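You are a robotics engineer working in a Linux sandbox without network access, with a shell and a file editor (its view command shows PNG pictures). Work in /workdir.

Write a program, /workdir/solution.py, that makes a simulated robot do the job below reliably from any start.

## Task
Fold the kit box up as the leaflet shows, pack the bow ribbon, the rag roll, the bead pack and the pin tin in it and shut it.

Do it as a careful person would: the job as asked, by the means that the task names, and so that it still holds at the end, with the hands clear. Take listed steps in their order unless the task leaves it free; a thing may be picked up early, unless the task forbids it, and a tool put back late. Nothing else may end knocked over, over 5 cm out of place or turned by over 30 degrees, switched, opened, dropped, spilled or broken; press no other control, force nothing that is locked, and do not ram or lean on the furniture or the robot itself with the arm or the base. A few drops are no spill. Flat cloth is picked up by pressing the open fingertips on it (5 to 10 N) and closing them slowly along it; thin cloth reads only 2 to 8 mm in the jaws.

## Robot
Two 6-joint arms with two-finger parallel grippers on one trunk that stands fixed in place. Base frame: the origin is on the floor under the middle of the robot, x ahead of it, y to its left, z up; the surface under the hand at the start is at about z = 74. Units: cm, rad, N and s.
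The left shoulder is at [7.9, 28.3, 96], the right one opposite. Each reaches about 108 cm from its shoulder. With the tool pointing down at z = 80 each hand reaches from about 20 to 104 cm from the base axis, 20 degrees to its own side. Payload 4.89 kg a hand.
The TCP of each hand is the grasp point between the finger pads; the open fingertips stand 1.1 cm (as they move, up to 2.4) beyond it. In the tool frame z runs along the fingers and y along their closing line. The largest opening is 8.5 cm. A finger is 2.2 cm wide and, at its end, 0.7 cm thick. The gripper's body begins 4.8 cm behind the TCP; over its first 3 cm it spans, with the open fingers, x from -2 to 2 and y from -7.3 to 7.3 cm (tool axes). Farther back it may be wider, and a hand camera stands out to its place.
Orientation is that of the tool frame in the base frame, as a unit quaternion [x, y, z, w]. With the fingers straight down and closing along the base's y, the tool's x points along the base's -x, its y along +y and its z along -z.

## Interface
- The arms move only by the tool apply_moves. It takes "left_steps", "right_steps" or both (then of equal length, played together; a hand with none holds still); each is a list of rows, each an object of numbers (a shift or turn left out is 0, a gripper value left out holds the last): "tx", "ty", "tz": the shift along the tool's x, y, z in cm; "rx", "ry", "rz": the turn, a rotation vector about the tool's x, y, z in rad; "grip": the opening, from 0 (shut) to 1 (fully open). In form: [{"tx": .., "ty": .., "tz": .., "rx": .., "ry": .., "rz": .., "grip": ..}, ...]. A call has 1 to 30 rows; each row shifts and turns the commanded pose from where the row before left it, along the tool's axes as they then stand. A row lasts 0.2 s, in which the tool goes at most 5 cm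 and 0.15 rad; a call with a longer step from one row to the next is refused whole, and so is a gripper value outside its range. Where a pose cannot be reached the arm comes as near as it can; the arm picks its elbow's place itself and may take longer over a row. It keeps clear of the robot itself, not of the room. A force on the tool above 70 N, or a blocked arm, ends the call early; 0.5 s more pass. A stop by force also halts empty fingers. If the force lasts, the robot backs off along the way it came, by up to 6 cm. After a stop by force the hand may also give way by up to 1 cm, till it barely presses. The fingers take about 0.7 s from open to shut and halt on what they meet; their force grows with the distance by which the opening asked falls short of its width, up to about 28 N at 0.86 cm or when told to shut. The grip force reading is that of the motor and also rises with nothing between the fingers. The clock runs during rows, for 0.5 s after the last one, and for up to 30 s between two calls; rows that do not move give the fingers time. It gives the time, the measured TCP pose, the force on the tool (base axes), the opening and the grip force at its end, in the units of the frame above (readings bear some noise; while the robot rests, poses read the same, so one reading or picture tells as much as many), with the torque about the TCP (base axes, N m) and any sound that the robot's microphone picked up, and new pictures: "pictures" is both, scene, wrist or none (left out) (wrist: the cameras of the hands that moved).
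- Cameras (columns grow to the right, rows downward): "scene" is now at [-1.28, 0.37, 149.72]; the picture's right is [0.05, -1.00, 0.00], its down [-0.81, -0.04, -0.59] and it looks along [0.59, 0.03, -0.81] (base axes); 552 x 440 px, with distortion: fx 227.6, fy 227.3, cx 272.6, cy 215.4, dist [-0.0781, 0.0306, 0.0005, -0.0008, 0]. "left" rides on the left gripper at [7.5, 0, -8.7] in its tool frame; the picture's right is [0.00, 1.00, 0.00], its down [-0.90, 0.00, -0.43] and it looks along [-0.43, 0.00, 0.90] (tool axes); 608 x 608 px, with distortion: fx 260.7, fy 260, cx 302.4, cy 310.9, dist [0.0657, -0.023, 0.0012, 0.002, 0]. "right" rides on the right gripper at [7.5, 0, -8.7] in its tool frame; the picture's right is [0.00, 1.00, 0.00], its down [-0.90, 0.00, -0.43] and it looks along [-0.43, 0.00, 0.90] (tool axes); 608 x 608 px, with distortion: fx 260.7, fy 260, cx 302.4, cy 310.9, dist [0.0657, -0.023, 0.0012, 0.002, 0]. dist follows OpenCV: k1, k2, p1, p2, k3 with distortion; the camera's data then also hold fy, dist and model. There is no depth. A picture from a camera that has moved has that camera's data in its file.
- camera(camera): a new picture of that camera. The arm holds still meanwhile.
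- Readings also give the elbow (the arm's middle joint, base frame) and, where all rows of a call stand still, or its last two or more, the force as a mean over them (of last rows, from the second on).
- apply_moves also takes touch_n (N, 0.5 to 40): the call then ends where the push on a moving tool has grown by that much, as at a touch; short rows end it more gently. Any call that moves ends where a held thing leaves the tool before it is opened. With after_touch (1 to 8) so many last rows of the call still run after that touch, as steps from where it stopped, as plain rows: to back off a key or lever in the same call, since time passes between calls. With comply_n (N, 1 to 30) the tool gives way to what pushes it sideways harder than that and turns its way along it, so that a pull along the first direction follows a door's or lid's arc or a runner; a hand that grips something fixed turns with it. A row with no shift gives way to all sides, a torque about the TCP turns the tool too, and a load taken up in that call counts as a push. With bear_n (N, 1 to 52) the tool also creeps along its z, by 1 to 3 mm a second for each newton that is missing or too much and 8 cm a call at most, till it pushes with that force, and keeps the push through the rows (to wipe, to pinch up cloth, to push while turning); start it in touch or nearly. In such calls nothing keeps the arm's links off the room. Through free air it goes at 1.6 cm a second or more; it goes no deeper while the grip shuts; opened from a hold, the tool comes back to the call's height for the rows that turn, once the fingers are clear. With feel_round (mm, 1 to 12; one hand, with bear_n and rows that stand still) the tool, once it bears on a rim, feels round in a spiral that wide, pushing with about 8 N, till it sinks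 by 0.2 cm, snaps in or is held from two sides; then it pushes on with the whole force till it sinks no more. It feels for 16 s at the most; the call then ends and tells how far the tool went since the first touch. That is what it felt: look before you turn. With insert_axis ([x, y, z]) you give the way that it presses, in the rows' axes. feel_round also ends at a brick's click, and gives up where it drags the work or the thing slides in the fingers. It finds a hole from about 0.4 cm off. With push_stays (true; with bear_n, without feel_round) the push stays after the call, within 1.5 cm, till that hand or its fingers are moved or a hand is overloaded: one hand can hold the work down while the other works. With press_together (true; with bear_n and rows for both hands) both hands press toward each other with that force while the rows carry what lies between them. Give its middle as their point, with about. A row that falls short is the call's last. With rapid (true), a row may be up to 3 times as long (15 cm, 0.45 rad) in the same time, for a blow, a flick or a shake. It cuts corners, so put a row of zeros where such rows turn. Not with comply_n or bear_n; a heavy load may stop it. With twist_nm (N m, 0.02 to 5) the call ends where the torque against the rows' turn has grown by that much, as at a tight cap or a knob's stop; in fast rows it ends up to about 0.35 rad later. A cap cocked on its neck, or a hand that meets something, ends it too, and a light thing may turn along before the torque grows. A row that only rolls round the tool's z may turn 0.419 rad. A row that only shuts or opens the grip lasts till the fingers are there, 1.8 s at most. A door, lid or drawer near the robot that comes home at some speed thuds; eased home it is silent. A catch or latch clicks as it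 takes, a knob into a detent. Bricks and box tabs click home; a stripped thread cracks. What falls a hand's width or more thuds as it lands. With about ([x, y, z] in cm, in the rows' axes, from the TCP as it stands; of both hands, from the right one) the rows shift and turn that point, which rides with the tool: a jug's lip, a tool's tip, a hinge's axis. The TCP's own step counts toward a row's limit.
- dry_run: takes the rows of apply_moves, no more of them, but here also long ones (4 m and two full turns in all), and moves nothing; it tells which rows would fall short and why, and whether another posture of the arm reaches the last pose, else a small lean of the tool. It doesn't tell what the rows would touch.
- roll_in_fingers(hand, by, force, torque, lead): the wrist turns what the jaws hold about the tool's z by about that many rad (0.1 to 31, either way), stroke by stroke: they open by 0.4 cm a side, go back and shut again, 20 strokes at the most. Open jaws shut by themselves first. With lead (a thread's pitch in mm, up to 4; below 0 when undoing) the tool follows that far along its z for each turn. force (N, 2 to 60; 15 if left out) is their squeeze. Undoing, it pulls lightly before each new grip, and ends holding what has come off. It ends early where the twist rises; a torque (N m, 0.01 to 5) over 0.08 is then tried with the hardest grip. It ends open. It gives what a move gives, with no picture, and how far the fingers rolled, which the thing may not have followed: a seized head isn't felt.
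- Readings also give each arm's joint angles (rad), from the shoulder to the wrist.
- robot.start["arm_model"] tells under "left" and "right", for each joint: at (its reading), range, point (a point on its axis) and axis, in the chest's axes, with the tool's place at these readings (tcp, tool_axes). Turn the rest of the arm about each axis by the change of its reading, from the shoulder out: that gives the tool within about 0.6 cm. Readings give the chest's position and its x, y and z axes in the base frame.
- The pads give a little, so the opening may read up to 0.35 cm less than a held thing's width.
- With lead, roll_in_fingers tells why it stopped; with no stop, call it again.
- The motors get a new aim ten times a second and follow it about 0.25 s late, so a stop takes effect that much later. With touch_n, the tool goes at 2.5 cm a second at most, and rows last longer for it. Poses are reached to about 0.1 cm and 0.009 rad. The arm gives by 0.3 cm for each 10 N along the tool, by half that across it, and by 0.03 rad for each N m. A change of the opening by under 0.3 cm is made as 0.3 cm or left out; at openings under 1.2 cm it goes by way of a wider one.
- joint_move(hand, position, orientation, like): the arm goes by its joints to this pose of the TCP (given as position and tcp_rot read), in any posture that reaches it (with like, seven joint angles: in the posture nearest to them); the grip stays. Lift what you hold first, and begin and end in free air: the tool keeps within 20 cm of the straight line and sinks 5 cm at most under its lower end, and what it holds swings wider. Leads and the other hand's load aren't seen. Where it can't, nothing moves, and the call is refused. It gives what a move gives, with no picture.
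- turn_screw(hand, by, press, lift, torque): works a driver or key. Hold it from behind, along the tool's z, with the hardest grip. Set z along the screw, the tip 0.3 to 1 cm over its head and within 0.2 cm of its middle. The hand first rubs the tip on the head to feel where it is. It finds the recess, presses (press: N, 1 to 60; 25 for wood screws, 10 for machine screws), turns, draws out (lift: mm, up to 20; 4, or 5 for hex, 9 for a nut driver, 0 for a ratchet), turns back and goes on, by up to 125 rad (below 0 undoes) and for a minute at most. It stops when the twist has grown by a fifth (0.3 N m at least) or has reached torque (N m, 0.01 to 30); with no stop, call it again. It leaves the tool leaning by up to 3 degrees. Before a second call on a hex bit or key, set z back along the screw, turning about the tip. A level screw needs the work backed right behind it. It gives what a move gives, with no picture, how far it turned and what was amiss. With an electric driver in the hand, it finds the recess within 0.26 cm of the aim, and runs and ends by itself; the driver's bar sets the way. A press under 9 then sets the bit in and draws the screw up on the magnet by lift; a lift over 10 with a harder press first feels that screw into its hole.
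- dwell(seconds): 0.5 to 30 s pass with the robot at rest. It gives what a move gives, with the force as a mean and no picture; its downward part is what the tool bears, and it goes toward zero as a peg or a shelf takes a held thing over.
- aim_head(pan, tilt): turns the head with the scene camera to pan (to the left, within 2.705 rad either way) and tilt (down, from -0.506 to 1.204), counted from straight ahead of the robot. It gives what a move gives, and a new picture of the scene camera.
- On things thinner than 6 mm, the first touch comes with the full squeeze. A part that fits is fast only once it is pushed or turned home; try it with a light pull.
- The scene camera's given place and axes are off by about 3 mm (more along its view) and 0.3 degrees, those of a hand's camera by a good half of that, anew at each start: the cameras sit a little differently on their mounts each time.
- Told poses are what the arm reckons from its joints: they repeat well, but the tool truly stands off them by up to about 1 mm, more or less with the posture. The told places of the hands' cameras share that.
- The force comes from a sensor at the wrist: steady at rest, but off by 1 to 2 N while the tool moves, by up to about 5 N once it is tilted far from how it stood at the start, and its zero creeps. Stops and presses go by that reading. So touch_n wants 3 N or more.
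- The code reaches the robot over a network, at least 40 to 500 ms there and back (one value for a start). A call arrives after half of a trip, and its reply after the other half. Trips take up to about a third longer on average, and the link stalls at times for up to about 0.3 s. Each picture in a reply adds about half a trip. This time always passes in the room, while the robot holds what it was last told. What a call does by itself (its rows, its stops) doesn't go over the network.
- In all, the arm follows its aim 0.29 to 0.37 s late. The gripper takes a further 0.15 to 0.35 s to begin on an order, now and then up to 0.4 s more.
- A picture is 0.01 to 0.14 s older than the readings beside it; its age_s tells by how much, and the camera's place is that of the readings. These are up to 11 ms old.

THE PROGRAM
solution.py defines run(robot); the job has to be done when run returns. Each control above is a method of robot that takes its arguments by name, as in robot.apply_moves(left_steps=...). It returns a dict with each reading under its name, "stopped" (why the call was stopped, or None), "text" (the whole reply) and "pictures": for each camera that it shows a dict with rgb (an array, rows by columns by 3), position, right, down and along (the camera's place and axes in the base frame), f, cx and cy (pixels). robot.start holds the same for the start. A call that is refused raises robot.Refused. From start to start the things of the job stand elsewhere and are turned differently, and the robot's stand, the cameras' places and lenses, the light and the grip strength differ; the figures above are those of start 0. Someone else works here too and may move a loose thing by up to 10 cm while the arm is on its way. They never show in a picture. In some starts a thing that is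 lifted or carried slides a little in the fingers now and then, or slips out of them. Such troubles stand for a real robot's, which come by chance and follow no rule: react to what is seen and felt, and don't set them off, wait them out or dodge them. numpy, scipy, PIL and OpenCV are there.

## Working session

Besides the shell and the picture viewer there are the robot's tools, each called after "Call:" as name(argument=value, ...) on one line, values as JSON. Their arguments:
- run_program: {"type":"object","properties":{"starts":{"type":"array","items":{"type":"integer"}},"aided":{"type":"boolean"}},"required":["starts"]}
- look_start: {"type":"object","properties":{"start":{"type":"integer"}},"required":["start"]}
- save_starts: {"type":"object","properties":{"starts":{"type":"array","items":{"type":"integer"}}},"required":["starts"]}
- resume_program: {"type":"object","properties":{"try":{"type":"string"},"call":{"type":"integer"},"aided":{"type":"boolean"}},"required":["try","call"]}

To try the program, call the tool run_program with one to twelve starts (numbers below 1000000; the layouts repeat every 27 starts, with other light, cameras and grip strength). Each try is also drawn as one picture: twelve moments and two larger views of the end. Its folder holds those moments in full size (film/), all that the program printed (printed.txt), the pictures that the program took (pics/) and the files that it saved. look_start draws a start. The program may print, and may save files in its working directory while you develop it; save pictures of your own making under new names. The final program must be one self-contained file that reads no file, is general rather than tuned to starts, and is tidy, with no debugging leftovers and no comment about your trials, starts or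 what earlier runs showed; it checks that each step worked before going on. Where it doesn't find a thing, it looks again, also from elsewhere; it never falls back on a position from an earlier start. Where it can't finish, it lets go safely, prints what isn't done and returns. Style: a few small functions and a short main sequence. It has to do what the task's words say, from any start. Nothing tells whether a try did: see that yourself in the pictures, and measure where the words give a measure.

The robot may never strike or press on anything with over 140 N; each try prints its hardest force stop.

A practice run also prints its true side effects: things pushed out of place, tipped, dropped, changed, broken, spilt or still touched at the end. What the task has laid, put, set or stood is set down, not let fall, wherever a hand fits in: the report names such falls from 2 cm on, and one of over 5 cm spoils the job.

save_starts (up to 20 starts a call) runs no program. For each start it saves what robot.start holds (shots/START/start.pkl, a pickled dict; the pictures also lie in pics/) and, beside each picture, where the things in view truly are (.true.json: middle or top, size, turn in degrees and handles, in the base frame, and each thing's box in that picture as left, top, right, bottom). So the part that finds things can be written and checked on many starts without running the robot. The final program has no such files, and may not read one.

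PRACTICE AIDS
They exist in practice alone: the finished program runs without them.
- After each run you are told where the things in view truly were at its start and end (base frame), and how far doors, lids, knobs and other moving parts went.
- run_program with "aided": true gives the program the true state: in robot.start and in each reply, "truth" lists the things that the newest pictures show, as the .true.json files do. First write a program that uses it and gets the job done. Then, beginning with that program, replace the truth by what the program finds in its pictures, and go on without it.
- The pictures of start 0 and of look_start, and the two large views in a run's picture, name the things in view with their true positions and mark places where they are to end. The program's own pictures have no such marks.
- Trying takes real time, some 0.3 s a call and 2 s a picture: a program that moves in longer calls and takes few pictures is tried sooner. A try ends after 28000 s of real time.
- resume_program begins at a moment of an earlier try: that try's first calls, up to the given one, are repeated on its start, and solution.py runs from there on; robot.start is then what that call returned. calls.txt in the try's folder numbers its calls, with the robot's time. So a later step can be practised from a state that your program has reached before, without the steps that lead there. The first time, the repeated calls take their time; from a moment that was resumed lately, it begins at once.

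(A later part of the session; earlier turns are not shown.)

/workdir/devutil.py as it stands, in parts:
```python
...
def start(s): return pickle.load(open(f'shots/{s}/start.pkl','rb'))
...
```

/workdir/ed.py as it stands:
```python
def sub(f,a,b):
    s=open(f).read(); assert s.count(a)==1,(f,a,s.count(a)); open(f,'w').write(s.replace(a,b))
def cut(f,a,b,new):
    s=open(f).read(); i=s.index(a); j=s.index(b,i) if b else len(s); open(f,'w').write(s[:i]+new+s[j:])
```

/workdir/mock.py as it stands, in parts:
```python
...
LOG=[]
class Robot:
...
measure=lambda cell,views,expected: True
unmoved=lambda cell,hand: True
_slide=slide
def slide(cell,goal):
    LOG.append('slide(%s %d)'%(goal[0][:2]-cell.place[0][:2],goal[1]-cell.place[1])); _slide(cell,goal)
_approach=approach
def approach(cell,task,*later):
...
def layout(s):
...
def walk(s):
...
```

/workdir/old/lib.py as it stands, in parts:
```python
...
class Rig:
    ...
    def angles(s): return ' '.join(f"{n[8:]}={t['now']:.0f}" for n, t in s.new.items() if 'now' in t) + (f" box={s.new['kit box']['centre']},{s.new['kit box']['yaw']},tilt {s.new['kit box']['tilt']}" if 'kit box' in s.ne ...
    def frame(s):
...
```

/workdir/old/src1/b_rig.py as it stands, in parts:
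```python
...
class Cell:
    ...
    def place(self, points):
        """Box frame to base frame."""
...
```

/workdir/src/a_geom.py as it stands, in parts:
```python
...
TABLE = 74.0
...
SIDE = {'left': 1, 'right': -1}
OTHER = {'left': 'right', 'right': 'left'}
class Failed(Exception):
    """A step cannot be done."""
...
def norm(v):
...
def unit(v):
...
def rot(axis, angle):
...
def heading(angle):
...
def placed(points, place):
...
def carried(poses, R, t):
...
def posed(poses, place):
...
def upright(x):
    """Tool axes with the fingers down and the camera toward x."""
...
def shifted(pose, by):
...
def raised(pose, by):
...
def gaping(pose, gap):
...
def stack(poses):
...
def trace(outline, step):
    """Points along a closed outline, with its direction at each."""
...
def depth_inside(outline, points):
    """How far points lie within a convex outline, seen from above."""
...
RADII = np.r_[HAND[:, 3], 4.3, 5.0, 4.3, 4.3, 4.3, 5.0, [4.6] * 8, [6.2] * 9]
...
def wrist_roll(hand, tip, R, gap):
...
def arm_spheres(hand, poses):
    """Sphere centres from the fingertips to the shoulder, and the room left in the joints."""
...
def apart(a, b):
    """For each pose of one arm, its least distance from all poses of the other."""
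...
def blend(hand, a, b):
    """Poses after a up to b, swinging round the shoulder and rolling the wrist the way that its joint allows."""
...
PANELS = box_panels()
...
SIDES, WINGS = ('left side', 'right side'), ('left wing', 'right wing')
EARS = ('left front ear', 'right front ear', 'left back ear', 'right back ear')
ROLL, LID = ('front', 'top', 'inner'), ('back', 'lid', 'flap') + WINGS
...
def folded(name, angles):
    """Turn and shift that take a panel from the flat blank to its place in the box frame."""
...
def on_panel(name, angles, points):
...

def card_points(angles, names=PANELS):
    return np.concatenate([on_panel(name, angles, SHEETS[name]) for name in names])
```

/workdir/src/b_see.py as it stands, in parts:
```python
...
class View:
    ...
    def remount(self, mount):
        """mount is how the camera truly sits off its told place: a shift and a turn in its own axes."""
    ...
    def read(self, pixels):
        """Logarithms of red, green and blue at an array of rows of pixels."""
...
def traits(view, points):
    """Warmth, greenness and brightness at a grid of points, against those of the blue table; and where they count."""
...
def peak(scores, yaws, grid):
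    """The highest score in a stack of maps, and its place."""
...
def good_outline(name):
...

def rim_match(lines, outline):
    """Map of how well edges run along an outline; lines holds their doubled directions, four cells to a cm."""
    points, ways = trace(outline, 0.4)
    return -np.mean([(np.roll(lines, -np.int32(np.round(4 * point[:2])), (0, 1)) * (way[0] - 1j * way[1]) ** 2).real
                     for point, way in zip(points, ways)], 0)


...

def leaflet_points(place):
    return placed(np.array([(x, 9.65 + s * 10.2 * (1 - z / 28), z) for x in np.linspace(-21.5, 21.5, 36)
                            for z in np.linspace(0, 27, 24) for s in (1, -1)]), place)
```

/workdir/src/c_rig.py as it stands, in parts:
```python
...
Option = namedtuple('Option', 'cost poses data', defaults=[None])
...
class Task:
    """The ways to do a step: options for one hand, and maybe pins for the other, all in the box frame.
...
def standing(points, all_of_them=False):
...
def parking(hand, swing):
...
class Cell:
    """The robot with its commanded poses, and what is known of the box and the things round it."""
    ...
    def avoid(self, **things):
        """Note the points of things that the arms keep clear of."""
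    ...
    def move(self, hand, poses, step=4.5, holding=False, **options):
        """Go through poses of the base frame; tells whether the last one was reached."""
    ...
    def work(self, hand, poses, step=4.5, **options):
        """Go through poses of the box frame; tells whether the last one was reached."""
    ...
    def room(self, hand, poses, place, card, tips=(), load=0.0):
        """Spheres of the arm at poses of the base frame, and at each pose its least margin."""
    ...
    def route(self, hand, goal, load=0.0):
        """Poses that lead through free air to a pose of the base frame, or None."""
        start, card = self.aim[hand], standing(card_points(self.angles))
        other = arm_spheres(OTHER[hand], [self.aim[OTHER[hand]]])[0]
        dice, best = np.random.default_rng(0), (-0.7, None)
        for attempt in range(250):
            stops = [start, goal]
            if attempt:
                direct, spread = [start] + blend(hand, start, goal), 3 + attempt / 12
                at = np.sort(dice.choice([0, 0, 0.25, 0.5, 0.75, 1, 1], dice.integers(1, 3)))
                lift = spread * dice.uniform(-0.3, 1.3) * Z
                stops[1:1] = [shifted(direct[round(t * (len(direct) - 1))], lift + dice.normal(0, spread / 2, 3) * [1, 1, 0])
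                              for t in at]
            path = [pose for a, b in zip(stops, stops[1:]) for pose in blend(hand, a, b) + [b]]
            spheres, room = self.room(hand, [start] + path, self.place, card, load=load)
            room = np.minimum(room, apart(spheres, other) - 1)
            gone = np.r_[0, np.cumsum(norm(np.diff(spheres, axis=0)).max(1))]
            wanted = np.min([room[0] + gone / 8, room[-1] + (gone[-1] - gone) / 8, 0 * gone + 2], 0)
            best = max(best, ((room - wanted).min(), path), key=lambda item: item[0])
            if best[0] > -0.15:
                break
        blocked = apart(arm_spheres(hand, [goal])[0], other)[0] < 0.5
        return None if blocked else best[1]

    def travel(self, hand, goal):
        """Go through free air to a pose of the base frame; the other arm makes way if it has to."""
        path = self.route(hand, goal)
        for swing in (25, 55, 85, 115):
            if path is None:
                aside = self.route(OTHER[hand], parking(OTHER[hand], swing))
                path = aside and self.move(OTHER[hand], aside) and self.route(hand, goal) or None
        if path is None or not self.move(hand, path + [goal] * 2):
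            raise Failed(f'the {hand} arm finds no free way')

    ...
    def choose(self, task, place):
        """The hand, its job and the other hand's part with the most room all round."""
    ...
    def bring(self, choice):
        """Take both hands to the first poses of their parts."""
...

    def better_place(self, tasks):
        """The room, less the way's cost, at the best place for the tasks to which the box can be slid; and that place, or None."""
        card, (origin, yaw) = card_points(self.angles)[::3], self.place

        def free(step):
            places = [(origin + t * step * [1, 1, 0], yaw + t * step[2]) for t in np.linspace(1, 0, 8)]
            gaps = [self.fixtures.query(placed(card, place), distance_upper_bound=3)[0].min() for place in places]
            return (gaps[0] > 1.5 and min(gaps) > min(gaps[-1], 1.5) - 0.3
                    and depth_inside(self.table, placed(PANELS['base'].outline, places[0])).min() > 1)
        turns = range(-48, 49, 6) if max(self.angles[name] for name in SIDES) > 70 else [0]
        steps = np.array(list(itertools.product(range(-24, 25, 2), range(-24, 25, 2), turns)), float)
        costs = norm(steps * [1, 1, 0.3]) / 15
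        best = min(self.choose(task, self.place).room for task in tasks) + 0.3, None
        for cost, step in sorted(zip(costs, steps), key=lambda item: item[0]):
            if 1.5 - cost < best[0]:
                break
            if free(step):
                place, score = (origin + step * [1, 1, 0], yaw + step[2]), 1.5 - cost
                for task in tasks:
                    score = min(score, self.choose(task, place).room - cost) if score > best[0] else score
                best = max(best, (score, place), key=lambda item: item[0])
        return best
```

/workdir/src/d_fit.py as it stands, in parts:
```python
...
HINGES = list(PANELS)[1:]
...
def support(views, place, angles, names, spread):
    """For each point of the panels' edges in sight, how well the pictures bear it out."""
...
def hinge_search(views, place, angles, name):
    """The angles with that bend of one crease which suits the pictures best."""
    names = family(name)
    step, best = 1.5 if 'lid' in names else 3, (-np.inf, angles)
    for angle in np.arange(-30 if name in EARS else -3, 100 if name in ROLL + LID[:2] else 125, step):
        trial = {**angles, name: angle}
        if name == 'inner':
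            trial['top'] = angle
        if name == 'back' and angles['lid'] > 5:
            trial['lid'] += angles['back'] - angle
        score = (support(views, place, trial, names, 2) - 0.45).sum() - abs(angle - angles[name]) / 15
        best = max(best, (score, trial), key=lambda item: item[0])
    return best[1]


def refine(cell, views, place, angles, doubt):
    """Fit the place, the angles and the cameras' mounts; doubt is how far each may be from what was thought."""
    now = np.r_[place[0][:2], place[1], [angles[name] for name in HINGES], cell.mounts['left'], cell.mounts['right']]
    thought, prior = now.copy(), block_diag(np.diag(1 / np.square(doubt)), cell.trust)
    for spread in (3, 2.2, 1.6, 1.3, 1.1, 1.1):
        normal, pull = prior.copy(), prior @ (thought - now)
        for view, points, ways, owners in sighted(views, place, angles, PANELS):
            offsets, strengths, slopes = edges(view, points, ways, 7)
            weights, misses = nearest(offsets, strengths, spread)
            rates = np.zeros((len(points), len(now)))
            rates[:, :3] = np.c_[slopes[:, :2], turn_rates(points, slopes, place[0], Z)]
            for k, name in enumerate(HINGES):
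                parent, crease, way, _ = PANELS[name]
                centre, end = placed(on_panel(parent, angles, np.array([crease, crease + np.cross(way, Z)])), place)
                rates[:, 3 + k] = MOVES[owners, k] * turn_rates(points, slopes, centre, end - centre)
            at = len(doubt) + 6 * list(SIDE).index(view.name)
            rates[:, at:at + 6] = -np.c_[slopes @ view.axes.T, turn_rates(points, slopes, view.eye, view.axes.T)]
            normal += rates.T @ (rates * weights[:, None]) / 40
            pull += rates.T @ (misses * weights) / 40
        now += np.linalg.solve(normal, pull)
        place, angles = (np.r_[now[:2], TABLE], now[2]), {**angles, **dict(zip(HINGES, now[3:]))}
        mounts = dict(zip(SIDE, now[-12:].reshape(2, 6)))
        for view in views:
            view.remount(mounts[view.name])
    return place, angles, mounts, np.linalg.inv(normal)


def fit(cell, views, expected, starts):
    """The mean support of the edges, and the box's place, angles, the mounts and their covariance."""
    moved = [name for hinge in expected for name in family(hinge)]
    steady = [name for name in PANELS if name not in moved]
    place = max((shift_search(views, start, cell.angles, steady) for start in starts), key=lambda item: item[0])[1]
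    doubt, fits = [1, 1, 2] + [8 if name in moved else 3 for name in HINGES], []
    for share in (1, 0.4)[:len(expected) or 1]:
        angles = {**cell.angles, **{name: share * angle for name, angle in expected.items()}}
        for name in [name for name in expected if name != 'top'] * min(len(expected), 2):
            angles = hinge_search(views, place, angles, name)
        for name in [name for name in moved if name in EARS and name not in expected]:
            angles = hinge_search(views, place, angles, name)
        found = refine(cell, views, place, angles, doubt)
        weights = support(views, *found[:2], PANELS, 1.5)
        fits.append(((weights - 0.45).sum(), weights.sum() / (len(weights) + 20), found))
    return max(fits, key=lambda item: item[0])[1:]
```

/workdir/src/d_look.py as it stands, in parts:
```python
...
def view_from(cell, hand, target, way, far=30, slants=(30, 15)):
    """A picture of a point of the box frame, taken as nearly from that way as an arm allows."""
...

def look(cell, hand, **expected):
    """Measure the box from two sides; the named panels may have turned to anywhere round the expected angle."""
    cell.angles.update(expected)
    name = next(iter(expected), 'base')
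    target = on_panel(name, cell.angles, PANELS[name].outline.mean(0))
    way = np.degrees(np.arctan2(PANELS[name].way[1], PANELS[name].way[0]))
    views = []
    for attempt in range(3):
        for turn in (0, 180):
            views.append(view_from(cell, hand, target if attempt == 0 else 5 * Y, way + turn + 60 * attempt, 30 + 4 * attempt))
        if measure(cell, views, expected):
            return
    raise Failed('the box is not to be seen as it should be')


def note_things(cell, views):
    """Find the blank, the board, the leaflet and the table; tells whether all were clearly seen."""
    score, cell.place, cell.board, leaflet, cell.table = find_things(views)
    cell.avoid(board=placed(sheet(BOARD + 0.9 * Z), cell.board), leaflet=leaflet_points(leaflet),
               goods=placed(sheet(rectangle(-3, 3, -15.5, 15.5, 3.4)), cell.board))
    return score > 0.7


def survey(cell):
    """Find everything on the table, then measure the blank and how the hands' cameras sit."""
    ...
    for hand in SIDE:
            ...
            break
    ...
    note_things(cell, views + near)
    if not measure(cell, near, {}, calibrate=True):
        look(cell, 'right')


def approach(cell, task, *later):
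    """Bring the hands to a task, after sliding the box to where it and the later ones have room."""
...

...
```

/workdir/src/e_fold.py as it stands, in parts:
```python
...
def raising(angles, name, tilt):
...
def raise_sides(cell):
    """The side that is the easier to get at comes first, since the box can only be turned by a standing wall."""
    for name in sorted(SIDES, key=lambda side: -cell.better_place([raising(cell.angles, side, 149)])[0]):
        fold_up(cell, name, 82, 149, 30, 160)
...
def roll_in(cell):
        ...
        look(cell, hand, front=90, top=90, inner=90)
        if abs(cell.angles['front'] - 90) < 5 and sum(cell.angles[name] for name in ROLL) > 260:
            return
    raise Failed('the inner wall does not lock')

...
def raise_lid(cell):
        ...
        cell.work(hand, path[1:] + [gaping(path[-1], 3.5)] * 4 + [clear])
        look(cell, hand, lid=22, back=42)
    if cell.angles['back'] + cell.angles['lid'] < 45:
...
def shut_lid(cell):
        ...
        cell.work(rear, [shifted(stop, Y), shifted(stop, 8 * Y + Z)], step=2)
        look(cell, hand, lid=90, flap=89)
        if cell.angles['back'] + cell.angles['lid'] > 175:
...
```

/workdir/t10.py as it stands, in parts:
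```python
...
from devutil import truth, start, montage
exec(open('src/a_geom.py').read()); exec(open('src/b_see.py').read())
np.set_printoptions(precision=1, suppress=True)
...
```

```bash
cd /workdir && python3 - <<'EOF'
from ed import *
f='src/b_see.py'
cut(f,'def rim_match(','def leaflet_points','''def edge_map(values, seen):
    """Edges of a stack of maps, as complex numbers with twice their normals' angles and a size of up to 1."""
    slopes = ndimage.gaussian_filter(values, (0, 0.7, 0.7), (0, 1, 0)) + 1j * ndimage.gaussian_filter(values, (0, 0.7, 0.7), (0, 0, 1))
    return seen * (slopes ** 2).sum(0) / ((np.abs(slopes) ** 2).sum(0) + 0.04 ** 2)


def rim_match(lines, outline):
    """Map of how well edges run along an outline, with four cells to a cm."""
    points, ways = trace(outline, 0.4)
    return -np.mean([(np.roll(lines, -np.int32(np.round(4 * point[:2])), (0, 1)) * (way[0] - 1j * way[1]) ** 2).real
                     for point, way in zip(points, ways)], 0)


def find_goods(view, near, table):
    """Score and place of each good's best match within 24 cm of a point and within the table's outline."""
    grid = np.stack(np.meshgrid(*[np.arange(-24, 24, 0.25) + middle for middle in near[:2]], TABLE, indexing='ij'), -1)[:, :, 0]
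    (warmth, green, light), seen = top = traits(view, grid + 2.9 * Z)
    lines = 0.85 * edge_map(*top) + 0.4 * edge_map(*traits(view, grid + 0.6 * Z))
    plain, tin, mean, square = (ndimage.uniform_filter(1.0 * image, 13) for image in (
        seen * (warmth > 0.11) * (warmth < 0.55) * (green < 0.13), seen * (green > 0.13), light, light ** 2))
    check = square - mean ** 2 > 0.2 ** 2
    looks = {'bow ribbon': plain * ~check, 'rag roll': plain * check, 'bead pack': plain * ~check, 'pin tin': tin * 1.4}
    found = {}
    for name, like in looks.items():
        yaws = range(0, 180 if name == 'bead pack' else 1, 4)
        weight = np.clip(2.5 * like - 0.9, 0, 1) * (depth_inside(table, grid) > 0)
        found[name] = peak([weight * rim_match(lines, placed(good_outline(name), (0, yaw))) for yaw in yaws], yaws, grid)
    return found


''')

f='src/c_rig.py'
cut(f,'    def better_place(',None,'')
s=open(f).read().rstrip('\n')+'\n'; open(f,'w').write(s)

f='src/d_fit.py'
sub(f,'''    for spread in (3, 2.2, 1.6, 1.3, 1.1, 1.1):
        normal, pull = prior.copy(), prior @ (thought - now)
''','''    mounts = dict(cell.mounts)
    for spread in (3, 2.2, 1.6, 1.3, 1.1, 1.1):
        normal, pull = prior.copy(), prior @ (thought - now)
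        for view in views:
            view.remount(mounts[view.name])
''')
sub(f,'''        mounts = dict(zip(SIDE, now[-12:].reshape(2, 6)))
        for view in views:
            view.remount(mounts[view.name])
''','''        mounts.update(zip(SIDE, now[-12:].reshape(2, 6)))
''')
sub(f,"doubt, fits = [1, 1, 2] + [8 if name in moved else 3 for name in HINGES], []","""fast = SIDES + EARS[:2] + ROLL if locked(cell.angles) else ()
    doubt, fits = [1, 1, 2] + [8 if name in moved else 0.1 if name in fast else 3 for name in HINGES], []""")
s=open(f).read().rstrip('\n')+'''


def measure(cell, views, expected):
    """Fit the box to the pictures, near its place or else farther round it; tells whether they bear the fit out."""
    origin, yaw = cell.place
    around = [(origin + (x, y, 0), yaw + turn) for x, y, turn in itertools.product(range(-12, 13, 4), range(-12, 13, 4), (-9, 0, 9))]
    for starts in ([cell.place], around):
        score, found = fit(cell, views, expected, starts)
        if score > 0.56:
            cell.place, cell.angles, cell.mounts, covariance = found
            cell.trust = np.linalg.inv(covariance[-12:, -12:])
            return True
    return False


def unmoved(cell, hand, least=0.5):
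    """Whether a glance from where the hand stands shows the box's edges where they were."""
    weights = support([cell.view(hand)], cell.place, cell.angles, PANELS, 2.5)
    return weights.sum() >= least * len(weights)
'''; open(f,'w').write(s)
sub('src/a_geom.py','def card_points(','''def locked(angles):
    return abs(angles['front'] - 90) < 5 and sum(angles[name] for name in ROLL) > 260


def card_points(''')

f='src/d_look.py'
cut(f,'def look(','def note_things','''def look(cell, hand, **expected):
    """Measure the box from two sides; the named panels may have turned to anywhere round the expected angles."""
    cell.angles.update(expected)
    name = ['base', *expected][-1]
    target = on_panel(name, cell.angles, PANELS[name].outline.mean(0))
    way, slants = np.degrees(np.arctan2(PANELS[name].way[1], PANELS[name].way[0])), (30, 15)
    if 'lid' in expected:
        target, way, slants = on_panel('lid', cell.angles, 22 * Y), 0, (45, 30)
    views = []
    for attempt in range(3):
        for turn in (0, 180):
            views.append(view_from(cell, hand, target if attempt == 0 else 5 * Y, way + turn + 60 * attempt, 30 + 4 * attempt, slants))
        if measure(cell, views, expected):
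            return
    raise Failed('the box is not to be seen as it should be')


''')
sub(f,"measure(cell, near, {}, calibrate=True)","measure(cell, near, {})")
cut(f,'def approach(',None,'''# ---------------------------------------------------------------- making room

def sliding(angles, shift, turn):
    """Slide the box by a standing side wall; without a turn, open fingertips on its base will do."""
    walls, grips, jobs = [name for name in SIDES if angles[name] > 70], [], []
    for name, y, camera, lean in itertools.product(walls, (0, 4, -4), (1, -1), (0, 25, -25, 45, -45)):
        _, crease, way, _ = PANELS[name]
        grip = crease + 3 * way + y * Y, rot(Z, lean) @ np.column_stack([camera * Y, np.cross(-way, camera * Y), -way]), 0.0
        grips.append((abs(lean) / 100, carried([grip], *folded(name, angles))[0], shift))
    for a, b in itertools.product(range(0, 360, 90), range(0, 360, 30)) if turn == 0 else ():
        grips.append((1, (0.3 * Z + 2.5 * heading(a), upright(heading(b)), 8.0), shift + 0.6 * unit(shift)))
    for cost, grip, by in grips:
        path, gap = [posed([grip], (t * by, t * turn))[0] for t in np.linspace(0, 1, 12)], max(grip[2], 3)
        jobs.append(Option(cost, [raised(gaping(grip, gap), 7), grip, path[-1], raised(gaping(path[-1], gap), 7)], path))
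    tips = [(np.eye(3), 0 * Z)] * 2 + [(rot(Z, turn), shift)] * 2
    return Task(angles, jobs, touched=('base', *walls), resting=None, tips=tips)


def slide(cell, step):
    """Shift and turn the box by a step in its own frame."""
    choice = cell.choose(sliding(cell.angles, step * [1, 1, 0], step[2]), cell.place)
    cell.bring(choice)
    hand, (_, (_, grip, end, clear), path) = choice.hand, choice.job
    if unmoved(cell, hand, 0.4):
        if grip[2] == 0:
            cell.work(hand, [gaping(grip, 3)] + [grip] * 6 + path + [end] + [gaping(end, 3)] * 5, step=1.2)
        else:
            cell.work(hand, [raised(grip, 1.5), grip], step=2)
            cell.work(hand, [grip] * 5 + path, step=1.2, bear_n=14)
        cell.work(hand, [clear], step=2)
        cell.place = stepped(cell.place, step)
    look(cell, hand)


def stepped(place, step):
    return placed(step * [1, 1, 0], place), place[1] + step[2]


def way_free(cell, card, step):
    """Whether the box can slide by a step, on the table and clear of all else."""
    places = [stepped(cell.place, t * step) for t in np.linspace(1, 0, 8)]
    if depth_inside(cell.table, placed(PANELS['base'].outline, places[0])).min() < 1:
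        return False
    gaps = [cell.fixtures.query(placed(card, place), distance_upper_bound=3)[0].min() for place in places]
    return gaps[0] > 1.5 and min(gaps) > min(gaps[-1], 1.5) - 0.3


def best_slide(cell, tasks):
    """The room for the tasks after the best slide, less the way's cost; and that slide, or None."""
    turns = range(-48, 49, 6) if max(cell.angles[name] for name in SIDES) > 70 else [0]
    steps = np.array(list(itertools.product(range(-24, 25, 2), range(-24, 25, 2), turns)), float)
    costs = norm(steps * [1, 1, 0.3]) / 15
    keep = (costs > 0) & ((costs < 0.7) | (np.sum(steps / [2, 2, 6], 1) % 3 == 0))
    card, best = card_points(cell.angles)[::3], (min(cell.choose(task, cell.place).room for task in tasks) + 0.3, None)
    for cost, step in sorted(zip(costs[keep], steps[keep]), key=lambda item: item[0]):
        score = 1.5 - cost
        if score < best[0]:
            break
        if way_free(cell, card, step):
            for task in tasks:
                score = min(score, cell.choose(task, stepped(cell.place, step)).room - cost) if score > best[0] else score
            if score > best[0] and cell.choose(sliding(cell.angles, step * [1, 1, 0], step[2]), cell.place).room > 0.2:
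                best = score, step
    return best


def make_room(cell, *tasks):
    """Slide the box to where all the tasks have room."""
    for _ in range(4):
        if min(cell.choose(task, cell.place).room for task in tasks) > 0.3:
            return
        step = best_slide(cell, tasks)[1]
        if step is None:
            return
        slide(cell, step)


def approach(cell, task):
    """Bring the hands to a task, and see that the box is still in its place."""
    for least in (0.5, 0.4, 0.3, 0.2):
        make_room(cell, task)
        choice = cell.choose(task, cell.place)
        cell.bring(choice)
        if unmoved(cell, choice.hand, least):
            return choice
        look(cell, choice.hand)
    raise Failed('the box does not stay in its place')
''')
f='src/e_fold.py'
sub(f,"-cell.better_place([raising(cell.angles, side, 149)])[0]","-best_slide(cell, [raising(cell.angles, side, 149)])[0]")
sub(f,"look(cell, hand, lid=22, back=42)","look(cell, hand, back=42, lid=22)")
sub(f,"look(cell, hand, lid=90, flap=89)","look(cell, hand, back=88, lid=91, flap=89)")
sub(f,'''        if abs(cell.angles['front'] - 90) < 5 and sum(cell.angles[name] for name in ROLL) > 260:
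            return
''','''        if locked(cell.angles):
            return cell.angles.update(dict.fromkeys(SIDES + EARS[:2] + ROLL, 90.0))
''')
f='mock.py'
cut(f,'def slide(cell,goal):','_approach','''def slide(cell,step):
    LOG.append('slide%s'%step); _slide(cell,step)
''')
sub(f,'unmoved=lambda cell,hand: True','unmoved=lambda cell,hand,least=0: True')
EOF
(PACK=0 timeout 550 python3 mock.py 6 25 > o1.txt 2>&1 &  PACK=0 timeout 550 python3 mock.py 21 > o2.txt 2>&1 ; wait); cat o1.txt o2.txt
```

```text
6 | rais: r1.0 slide[-4.  6. 12.] r1.4 | lfe: r1.4 | rfe: r0.5 | lbe: r2.5 | rbe: r2.5 | f: r1.1 | roll: r2.5 | lw: r2.4 | rw: r2.4 | f: r2.5 | b: r2.5 | rais: r2.5 | shut: slide[  4. -10.  18.] l1.8 OK 22s 3963 rows
25 | rais: slide[-6.  4.  0.] r1.9 slide[-2.  0.  6.] r1.3 | lfe: r1.6 | rfe: slide[-2. -2.  0.] r1.4 | lbe: r2.5 | rbe: r2.5 | f: r1.6 | roll: r2.5 | lw: r2.5 | rw: r2.5 | f: r2.5 | b: r2.5 | rais: r2.5 | shut: slide[  4. -10.  18.] l1.5 OK 21s 4332 rows
    right job room [17.8] joints [17.8] things [10.1] [42]
21 | rais: r2.4 r0.9 | lfe: slide[-6.  6.  0.] r1.4 FAILED the left arm finds no free way in ['fold_ear', 'look', 'view_from', 'bring', 'travel'] 40s 1233 rows
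```

```bash
cd /workdir && cat > t19.py <<'EOF'
import os; os.environ['PACK']='0'
src_=open('mock.py').read().split("if __name__")[0]; exec(src_)
_travel=Cell.travel
def travel(self,hand,goal):
    try: _travel(self,hand,goal)
    except Failed:
        pickle.dump((self.aim,self.place,self.angles,self.things,hand,goal),open('stuck.pkl','wb')); raise
Cell.travel=travel
walk(21)
aim,place,angles,things,hand,goal=pickle.load(open('stuck.pkl','rb'))
print(hand,'from',aim[hand],'to',goal,'other',aim[OTHER[hand]],place, layout(21)['leaflet'])
c=Cell(Robot(start(21))); c.aim,c.place,c.angles=aim,place,angles; c.avoid(**things)
P=[aim[hand]]+blend(hand,aim[hand],goal); sp,room=c.room(hand,P,place,standing(card_points(angles)))
print(room); print(arm_spheres(hand,P)[1]); print(wrist_roll(hand,*stack(P))); th=c.fixtures.query(sp)[0]-RADII; print(th.min(1),th.argmin(1)); print(apart(sp,arm_spheres(OTHER[hand],[aim[OTHER[hand]]])[0]))
EOF
python3 t19.py
```

```text
    right job room [17.8] joints [17.8] things [10.1] [42]
21 | rais: r2.4 r0.9 | lfe: slide[-6.  6.  0.] r1.4 FAILED the left arm finds no free way in ['fold_ear', 'look', 'view_from', 'bring', 'travel', 'travel'] 32s 1233 rows
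left from (array([ 43.4, -49.6,  82. ]), array([[ 0.6, -0.6,  0.5],
       [-0.5, -0.8, -0.4],
       [ 0.6,  0. , -0.8]]), 8.0) to (array([ 45.9,  60.6, 105. ]), array([[-0.9, -0.4,  0. ],
       [-0.4,  0.9,  0. ],
       [ 0. ,  0. , -1. ]]), 8.5) other (array([ 58.2, -41.6,  94. ]), array([[-0.9, -0.3,  0.1],
       [-0.3,  0.8, -0.5],
       [ 0.1, -0.5, -0.9]]), 8.5) (array([ 53.3, -63.6,  74. ]), np.float64(-157.0)) (array([ 70., -50.,  74.]), -87)
[ 4.4  5.6  6.7  7.9  9.1 10.2 11.3 12.4 13.4  8.6  9.2 14.1 14.2 14.4
 14.5 14.7 14.9 15.  15.2 15.3 15.5 15.7 15.8 16.  16.1 16.3 16.4 16.6
 16.7 16.8 17.  17.1 17.2 17.3 17.5 17.6 17.7 17.8 17.8 17.9 18. ]
[ 4.4  5.6  6.7  7.9  9.1 10.2 11.3 12.4 13.4 13.7 13.9 14.1 14.2 14.4
 14.5 14.7 14.9 15.  15.2 15.3 15.5 15.7 15.8 16.  16.1 16.3 16.4 16.6
 16.7 16.8 17.  17.1 17.2 17.3 17.5 17.6 17.7 17.8 17.8 17.9 18. ]
[2.8 2.7 2.6 2.6 2.5 2.5 2.4 2.3 2.3 2.2 2.1 2.1 2.  2.  1.9 1.8 1.8 1.7
 1.7 1.6 1.5 1.5 1.4 1.3 1.3 1.2 1.2 1.1 1.  1.  0.9 0.9 0.8 0.7 0.7 0.6
 0.6 0.5 0.4 0.4 0.3]
[ 6.   7.4  8.7 10.  11.3 10.5  9.6  8.7  8.7  7.6  8.2 10.3 12.7 12.7
 12.7 12.7 12.7 12.7 12.7 12.7 12.7 12.7 12.7 12.7 12.7 12.6 12.3 12.
 11.7 11.4 11.1 10.9 10.7 10.5 10.3 10.2 10.1 10.   9.9  9.9  9.8] [38 38 38 38 38  1  1  1  1  0  0  0 43 43 43 43 43 43 43 43 43 43 43 43
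 43 42 42 42 42 42 42 42 42 42 42 42 42 42 42 42 42]
[ 8.8  7.2  4.4  1.2 -1.5 -3.2 -2.9 -1.   1.1  3.4  5.7  7.7 10.1 12.8
 15.6 18.6 21.5 24.5 27.5 30.5 33.5 36.4 39.3 42.1 43.6 44.  44.  44.1
 44.2 44.3 44.5 44.7 45.  45.3 45.6 45.6 45.4 45.  44.5 44.  43.4]
```

```bash
cd /workdir && python3 - <<'EOF'
from ed import *
f='src/c_rig.py'
cut(f,"        path = self.route(hand, goal)\n","        if path is None or not self.move(hand, path + [goal] * 2)",'''        path, other = self.route(hand, goal), OTHER[hand]
        nearby = [shifted(self.aim[other], by + 12 * SIDE[other] * k * Y) for k in (1, 0) for by in (8 * Z, 18 * Z, 10 * (X + Z))]
        for aside in [parking(other, swing) for swing in (25, 55, 85, 115)] + nearby:
            if path is None:
                way = self.route(other, aside)
                path = way and self.move(other, way) and self.route(hand, goal) or None
''')
sub(f,'''        dice, best = np.random.default_rng(0), (-0.7, None)
''','''        spheres, room = self.room(hand, [goal], self.place, card, load=load)
        if apart(spheres, other)[0] < 0.5 or room[0] < -1:
            return None
        dice, best = np.random.default_rng(0), (-0.7, None)
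''')
sub(f,'''        blocked = apart(arm_spheres(hand, [goal])[0], other)[0] < 0.5
        return None if blocked else best[1]
''','''        return best[1]
''')
EOF
(PACK=0 timeout 550 python3 mock.py 21 > o2.txt 2>&1 & timeout 550 python3 t18.py > o1.txt 2>&1 ; wait); cat o1.txt o2.txt
```

```text
('bead pack', 'board') good 16 [0.91 0.97 0.99 1.03] d [0.23 0.5 ] | bad 0 []
('bow ribbon', 'board') good 16 [0.98 0.99 1.01 1.02] d [0.31 0.72] | bad 0 []
('pin tin', 'board') good 16 [0.79 1.05 1.07 1.09] d [0.23 0.9 ] | bad 0 []
('rag roll', 'board') good 16 [0.68 0.7  0.73 0.8 ] d [0.26 0.55] | bad 0 []
('bead pack', 'box') good 14 [0.84 0.93 1.   1.12] d [0.26 0.48] | bad 0 []
('bow ribbon', 'box') good 7 [1.18 1.18 1.19 1.2 ] d [0.18 0.36] | bad 0 []
('pin tin', 'box') good 7 [1.1  1.11 1.15 1.16] d [0.2  0.38] | bad 0 []
('rag roll', 'box') good 8 [0.84 0.85 0.86 0.91] d [0.26 0.68] | bad 0 []
('bead pack', 'far') good 10 [0.8  0.81 0.83 0.99] d [0.43 0.71] | bad 0 []
('bow ribbon', 'far') good 7 [0.94 0.95 0.97 1.03] d [0.32 0.75] | bad 0 []
('pin tin', 'far') good 12 [0.87 0.87 0.94 1.08] d [0.38 0.61] | bad 0 []
('rag roll', 'far') good 12 [0.52 0.6  0.72 0.8 ] d [0.31 1.  ] | bad 0 []
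('bead pack', 'hid') good 2 [1.02 1.02 1.02 1.02] d [0.28 0.28] | bad 19 [0.35 0.36 0.36 0.4  0.45]
('bow ribbon', 'hid') good 2 [1.02 1.02 1.02 1.02] d [0.48 0.48] | bad 30 [0.25 0.27 0.33 0.41 0.43]
('pin tin', 'hid') good 2 [1.05 1.05 1.05 1.06] d [0.34 0.34] | bad 29 [ 0. -0. -0.  0. -0.]
('rag roll', 'hid') good 2 [0.84 0.84 0.84 0.84] d [0.26 0.26] | bad 30 [0.24 0.29 0.37 0.38 0.38]
('bead pack', 'slant') good 9 [0.67 0.73 0.81 0.87] d [0.39 0.9 ] | bad 1 [0.43]
('bow ribbon', 'slant') good 13 [0.79 0.85 0.98 1.03] d [0.41 1.22] | bad 6 [0.42 0.44 0.45 0.49 0.97]
('pin tin', 'slant') good 19 [0.83 0.83 0.94 1.01] d [0.27 0.63] | bad 0 []
('rag roll', 'slant') good 11 [0.55 0.56 0.81 0.91] d [0.24 0.5 ] | bad 7 [0.42 0.44 0.46 0.54 0.54]
21 | rais: r2.4 r0.9 | lfe: slide[-6.  6.  0.] r1.4 | rfe: r2.5 | lbe: slide[ 2.  0. -6.] r2.4 | rbe: r2.5 | f: r2.5 | roll: r2.5 | lw: r2.5 | rw: r2.5 | f: r2.5 | b: r2.5 | rais: r2.5 | shut: slide[  2. -16.   6.] l1.6 OK 44s 4577 rows
```

```bash
cd /workdir && grep -A42 "raise_lid" runs/080_start1/log.txt | cut -c1-170; sed -n '/carry/p' runs/081_start31/log.txt | cut -c1-150 | head -30
```

```text
[1307]    ! force right carry 1109 [ 0.2 -0.8 -0.7] gap 7.4
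[1308]    ! force right carry 1111 [ 0.6 -0.1 -0.8] gap 5.3
[1310]    ! force right carry 1112 [ 0.6  0.1 -1.4] gap 5.3
[1314]    ! force right carry 1114 [ 0.8 -0.8 -0.6] gap 5.3
[1315]    ! force right carry 1115 [ 1.   0.2 -0.7] gap 5.3
[1317]    ! force right carry 1116 [ 0.6  0.3 -1.1] gap 5.3
[1319]    ! force right carry 1118 [ 0.9 -0.1 -1.3] gap 6.4
[1326]    ! force right carry 1109 [ 0.4 -0.2 -0.3] gap 7.2
[1328]    ! force right carry 1111 [ 0.5 -0.5 -1.6] gap 5.2
[1329]    ! force right carry 1112 [ 1.1 -0.6 -0.9] gap 5.2
[1334]    ! force right carry 1114 [ 0.3 -0.3 -0.5] gap 5.2
[1336]    ! force right carry 1115 [ 0.5 -0.4 -0.8] gap 5.2
[1337]    ! force right carry 1116 [ 0.7 -0.1 -0.8] gap 5.2
[1340]    ! force right carry 1118 [ 0.3 -0.2 -1.1] gap 6.2
[1345]    ! force right carry 1109 [-11.3  -9.7  28. ] gap 7.0
[1348]    ! force right carry 1111 [-10.4  -8.5  41.2] gap 3.2
[1349]    ! force right carry 1112 [ 0.7 -0.5 -1.3] gap 2.9
[1352]    ! force right carry 1114 [ 0.3 -0.7 -1.3] gap 2.9
[1353]    ! force right carry 1115 [ 0.6  0.1 -0.3] gap 2.9
[1355]    ! force right carry 1116 [ 0.5 -0.6 -0.3] gap 2.9
[1357]    ! force right carry 1118 [ 0.2 -0.8 -1.2] gap 5.4
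[1363]    ! force right carry 1109 [ 0.7 -0.2 -0.8] gap 7.1
[1365]    ! force right carry 1111 [ 0.9 -0.4 -1.5] gap 5.0
[1366]    ! force right carry 1112 [ 1.   0.1 -1.5] gap 5.0
[1371]    ! force right carry 1114 [-0.1 -0.4 -1. ] gap 5.0
[1372]    ! force right carry 1115 [ 1.  -0.1 -1.1] gap 5.0
[1374]    ! force right carry 1116 [ 0.3  0.2 -1.2] gap 5.0
[1376]    ! force right carry 1118 [ 0.5 -0.3 -0.7] gap 6.0grep: runs/080_start1/log.txt: No such file or directory
```

```bash
cd /workdir && tail -32 runs/080_start1/printed.txt | cut -c1-190; tail -14 runs/081_start27/log.txt | cut -c1-150
```

```text
[1369] shut_lid left room 1.7 cost 0.0
[1377]    ! right shut_lid 1056 stops so far: 5, the hardest at 70 N
[1377]         moved (array([ 0., -0.]), np.float64(-0.1)) 
[1381]    ! left shut_lid 1059 stops so far: 5, the hardest at 70 N
[1383]    ! right shut_lid 1060 stops so far: 5, the hardest at 70 N
[1387]    ! left shut_lid 1061 stops so far: 5, the hardest at 70 N
[1389]    ! left shut_lid 1062 stops so far: 5, the hardest at 70 N
[1393]    ! left move 1201 stops so far: 5, the hardest at 70 N
[1393]    ! left shut_lid 1068 stops so far: 5, the hardest at 70 N
[1395]    ! right shut_lid 1069 stops so far: 5, the hardest at 70 N
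[1397]    ! left travel 538 stops so far: 5, the hardest at 70 N
[1397]        ba=48 li=37 fl=72 lbe=90 moved (array([-0.4, -4.6]), np.float64(-0.2)) 
[1401]    ! right travel 538 stops so far: 5, the hardest at 70 N
[1404]    ! left travel 538 stops so far: 5, the hardest at 70 N
[1404] shut_lid left room 1.9 cost 0.0
[1410]    ! right shut_lid 1056 stops so far: 5, the hardest at 70 N
[1410]        ba=85 li=65 lbe=94 moved (array([-0., -0.]), np.float64(0.1)) 
[1415]    ! left shut_lid 1059 stops so far: 5, the hardest at 70 N
[1417]    ! right shut_lid 1060 stops so far: 5, the hardest at 70 N
[1421]    ! left shut_lid 1061 stops so far: 5, the hardest at 70 N
[1429]    ! left shut_lid 1062 stops so far: 5, the hardest at 70 N
[1430]    ! left shut_lid 1063 stops so far: 5, the hardest at 70 N
[1463]    ! left shut_lid 1065 stops so far: 5, the hardest at 70 N
[1465]    ! left shut_lid 1066 stops so far: 5, the hardest at 70 N
[1467]    ! right shut_lid 1069 stops so far: 5, the hardest at 70 N
[1476]    ! right travel 538 stops so far: 5, the hardest at 70 N
[1481]    ! left travel 538 stops so far: 5, the hardest at 70 N
[1484]    ! left travel 538 stops so far: 5, the hardest at 70 N
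[1484]        li=93 fl=86 moved (array([-0. ,  0.1]), np.float64(-0.3)) 
[1487]    ! left stand_clear 1139 stops so far: 5, the hardest at 70 N
[1498]    ! left stand_clear 1143 stops so far: 5, the hardest at 70 N
[1503]    ! right stand_clear 1143 stops so far: 5, the hardest at 70 N
[1379] raise_lid right room 2.5 cost 0.4
[1398]        ba=42 li=19 moved -0.3 0.2 -1.4 
[1408] shut_lid left room 1.9 cost 0.0
[1416]    ! force right shut_lid 1059 [-0.4 -0.3  2. ] gap 7.0
[1416]         moved -0.0 0.0 0.2 
[1419]    ! force left shut_lid 1062 [ 1.7 -1.6  1.1] gap 5.2
[1421]    ! force right shut_lid 1063 [-0.7  0.8  0.1] gap 7.0
[1425]    ! force left shut_lid 1064 [ 1.5 -1.9  1.2] gap 4.3
[1433]    ! force left shut_lid 1065 [ 1.  -0.8  1.3] gap 5.6
[1434]    ! force left shut_lid 1066 [ 1.5 -0.9  1.2] gap 5.6
[1466]    ! force left shut_lid 1068 [ 1.4 -0.9 -0.3] gap 5.6
[1468]    ! force left shut_lid 1069 [ 1.2 -1.1 -0.3] gap 5.6
[1470]    ! force right shut_lid 1072 [-0.5 -0.4 -0.4] gap 7.0
[1484]        ba=88 li=93 fl=87 moved 0.0 -0.1 -0.0 
```

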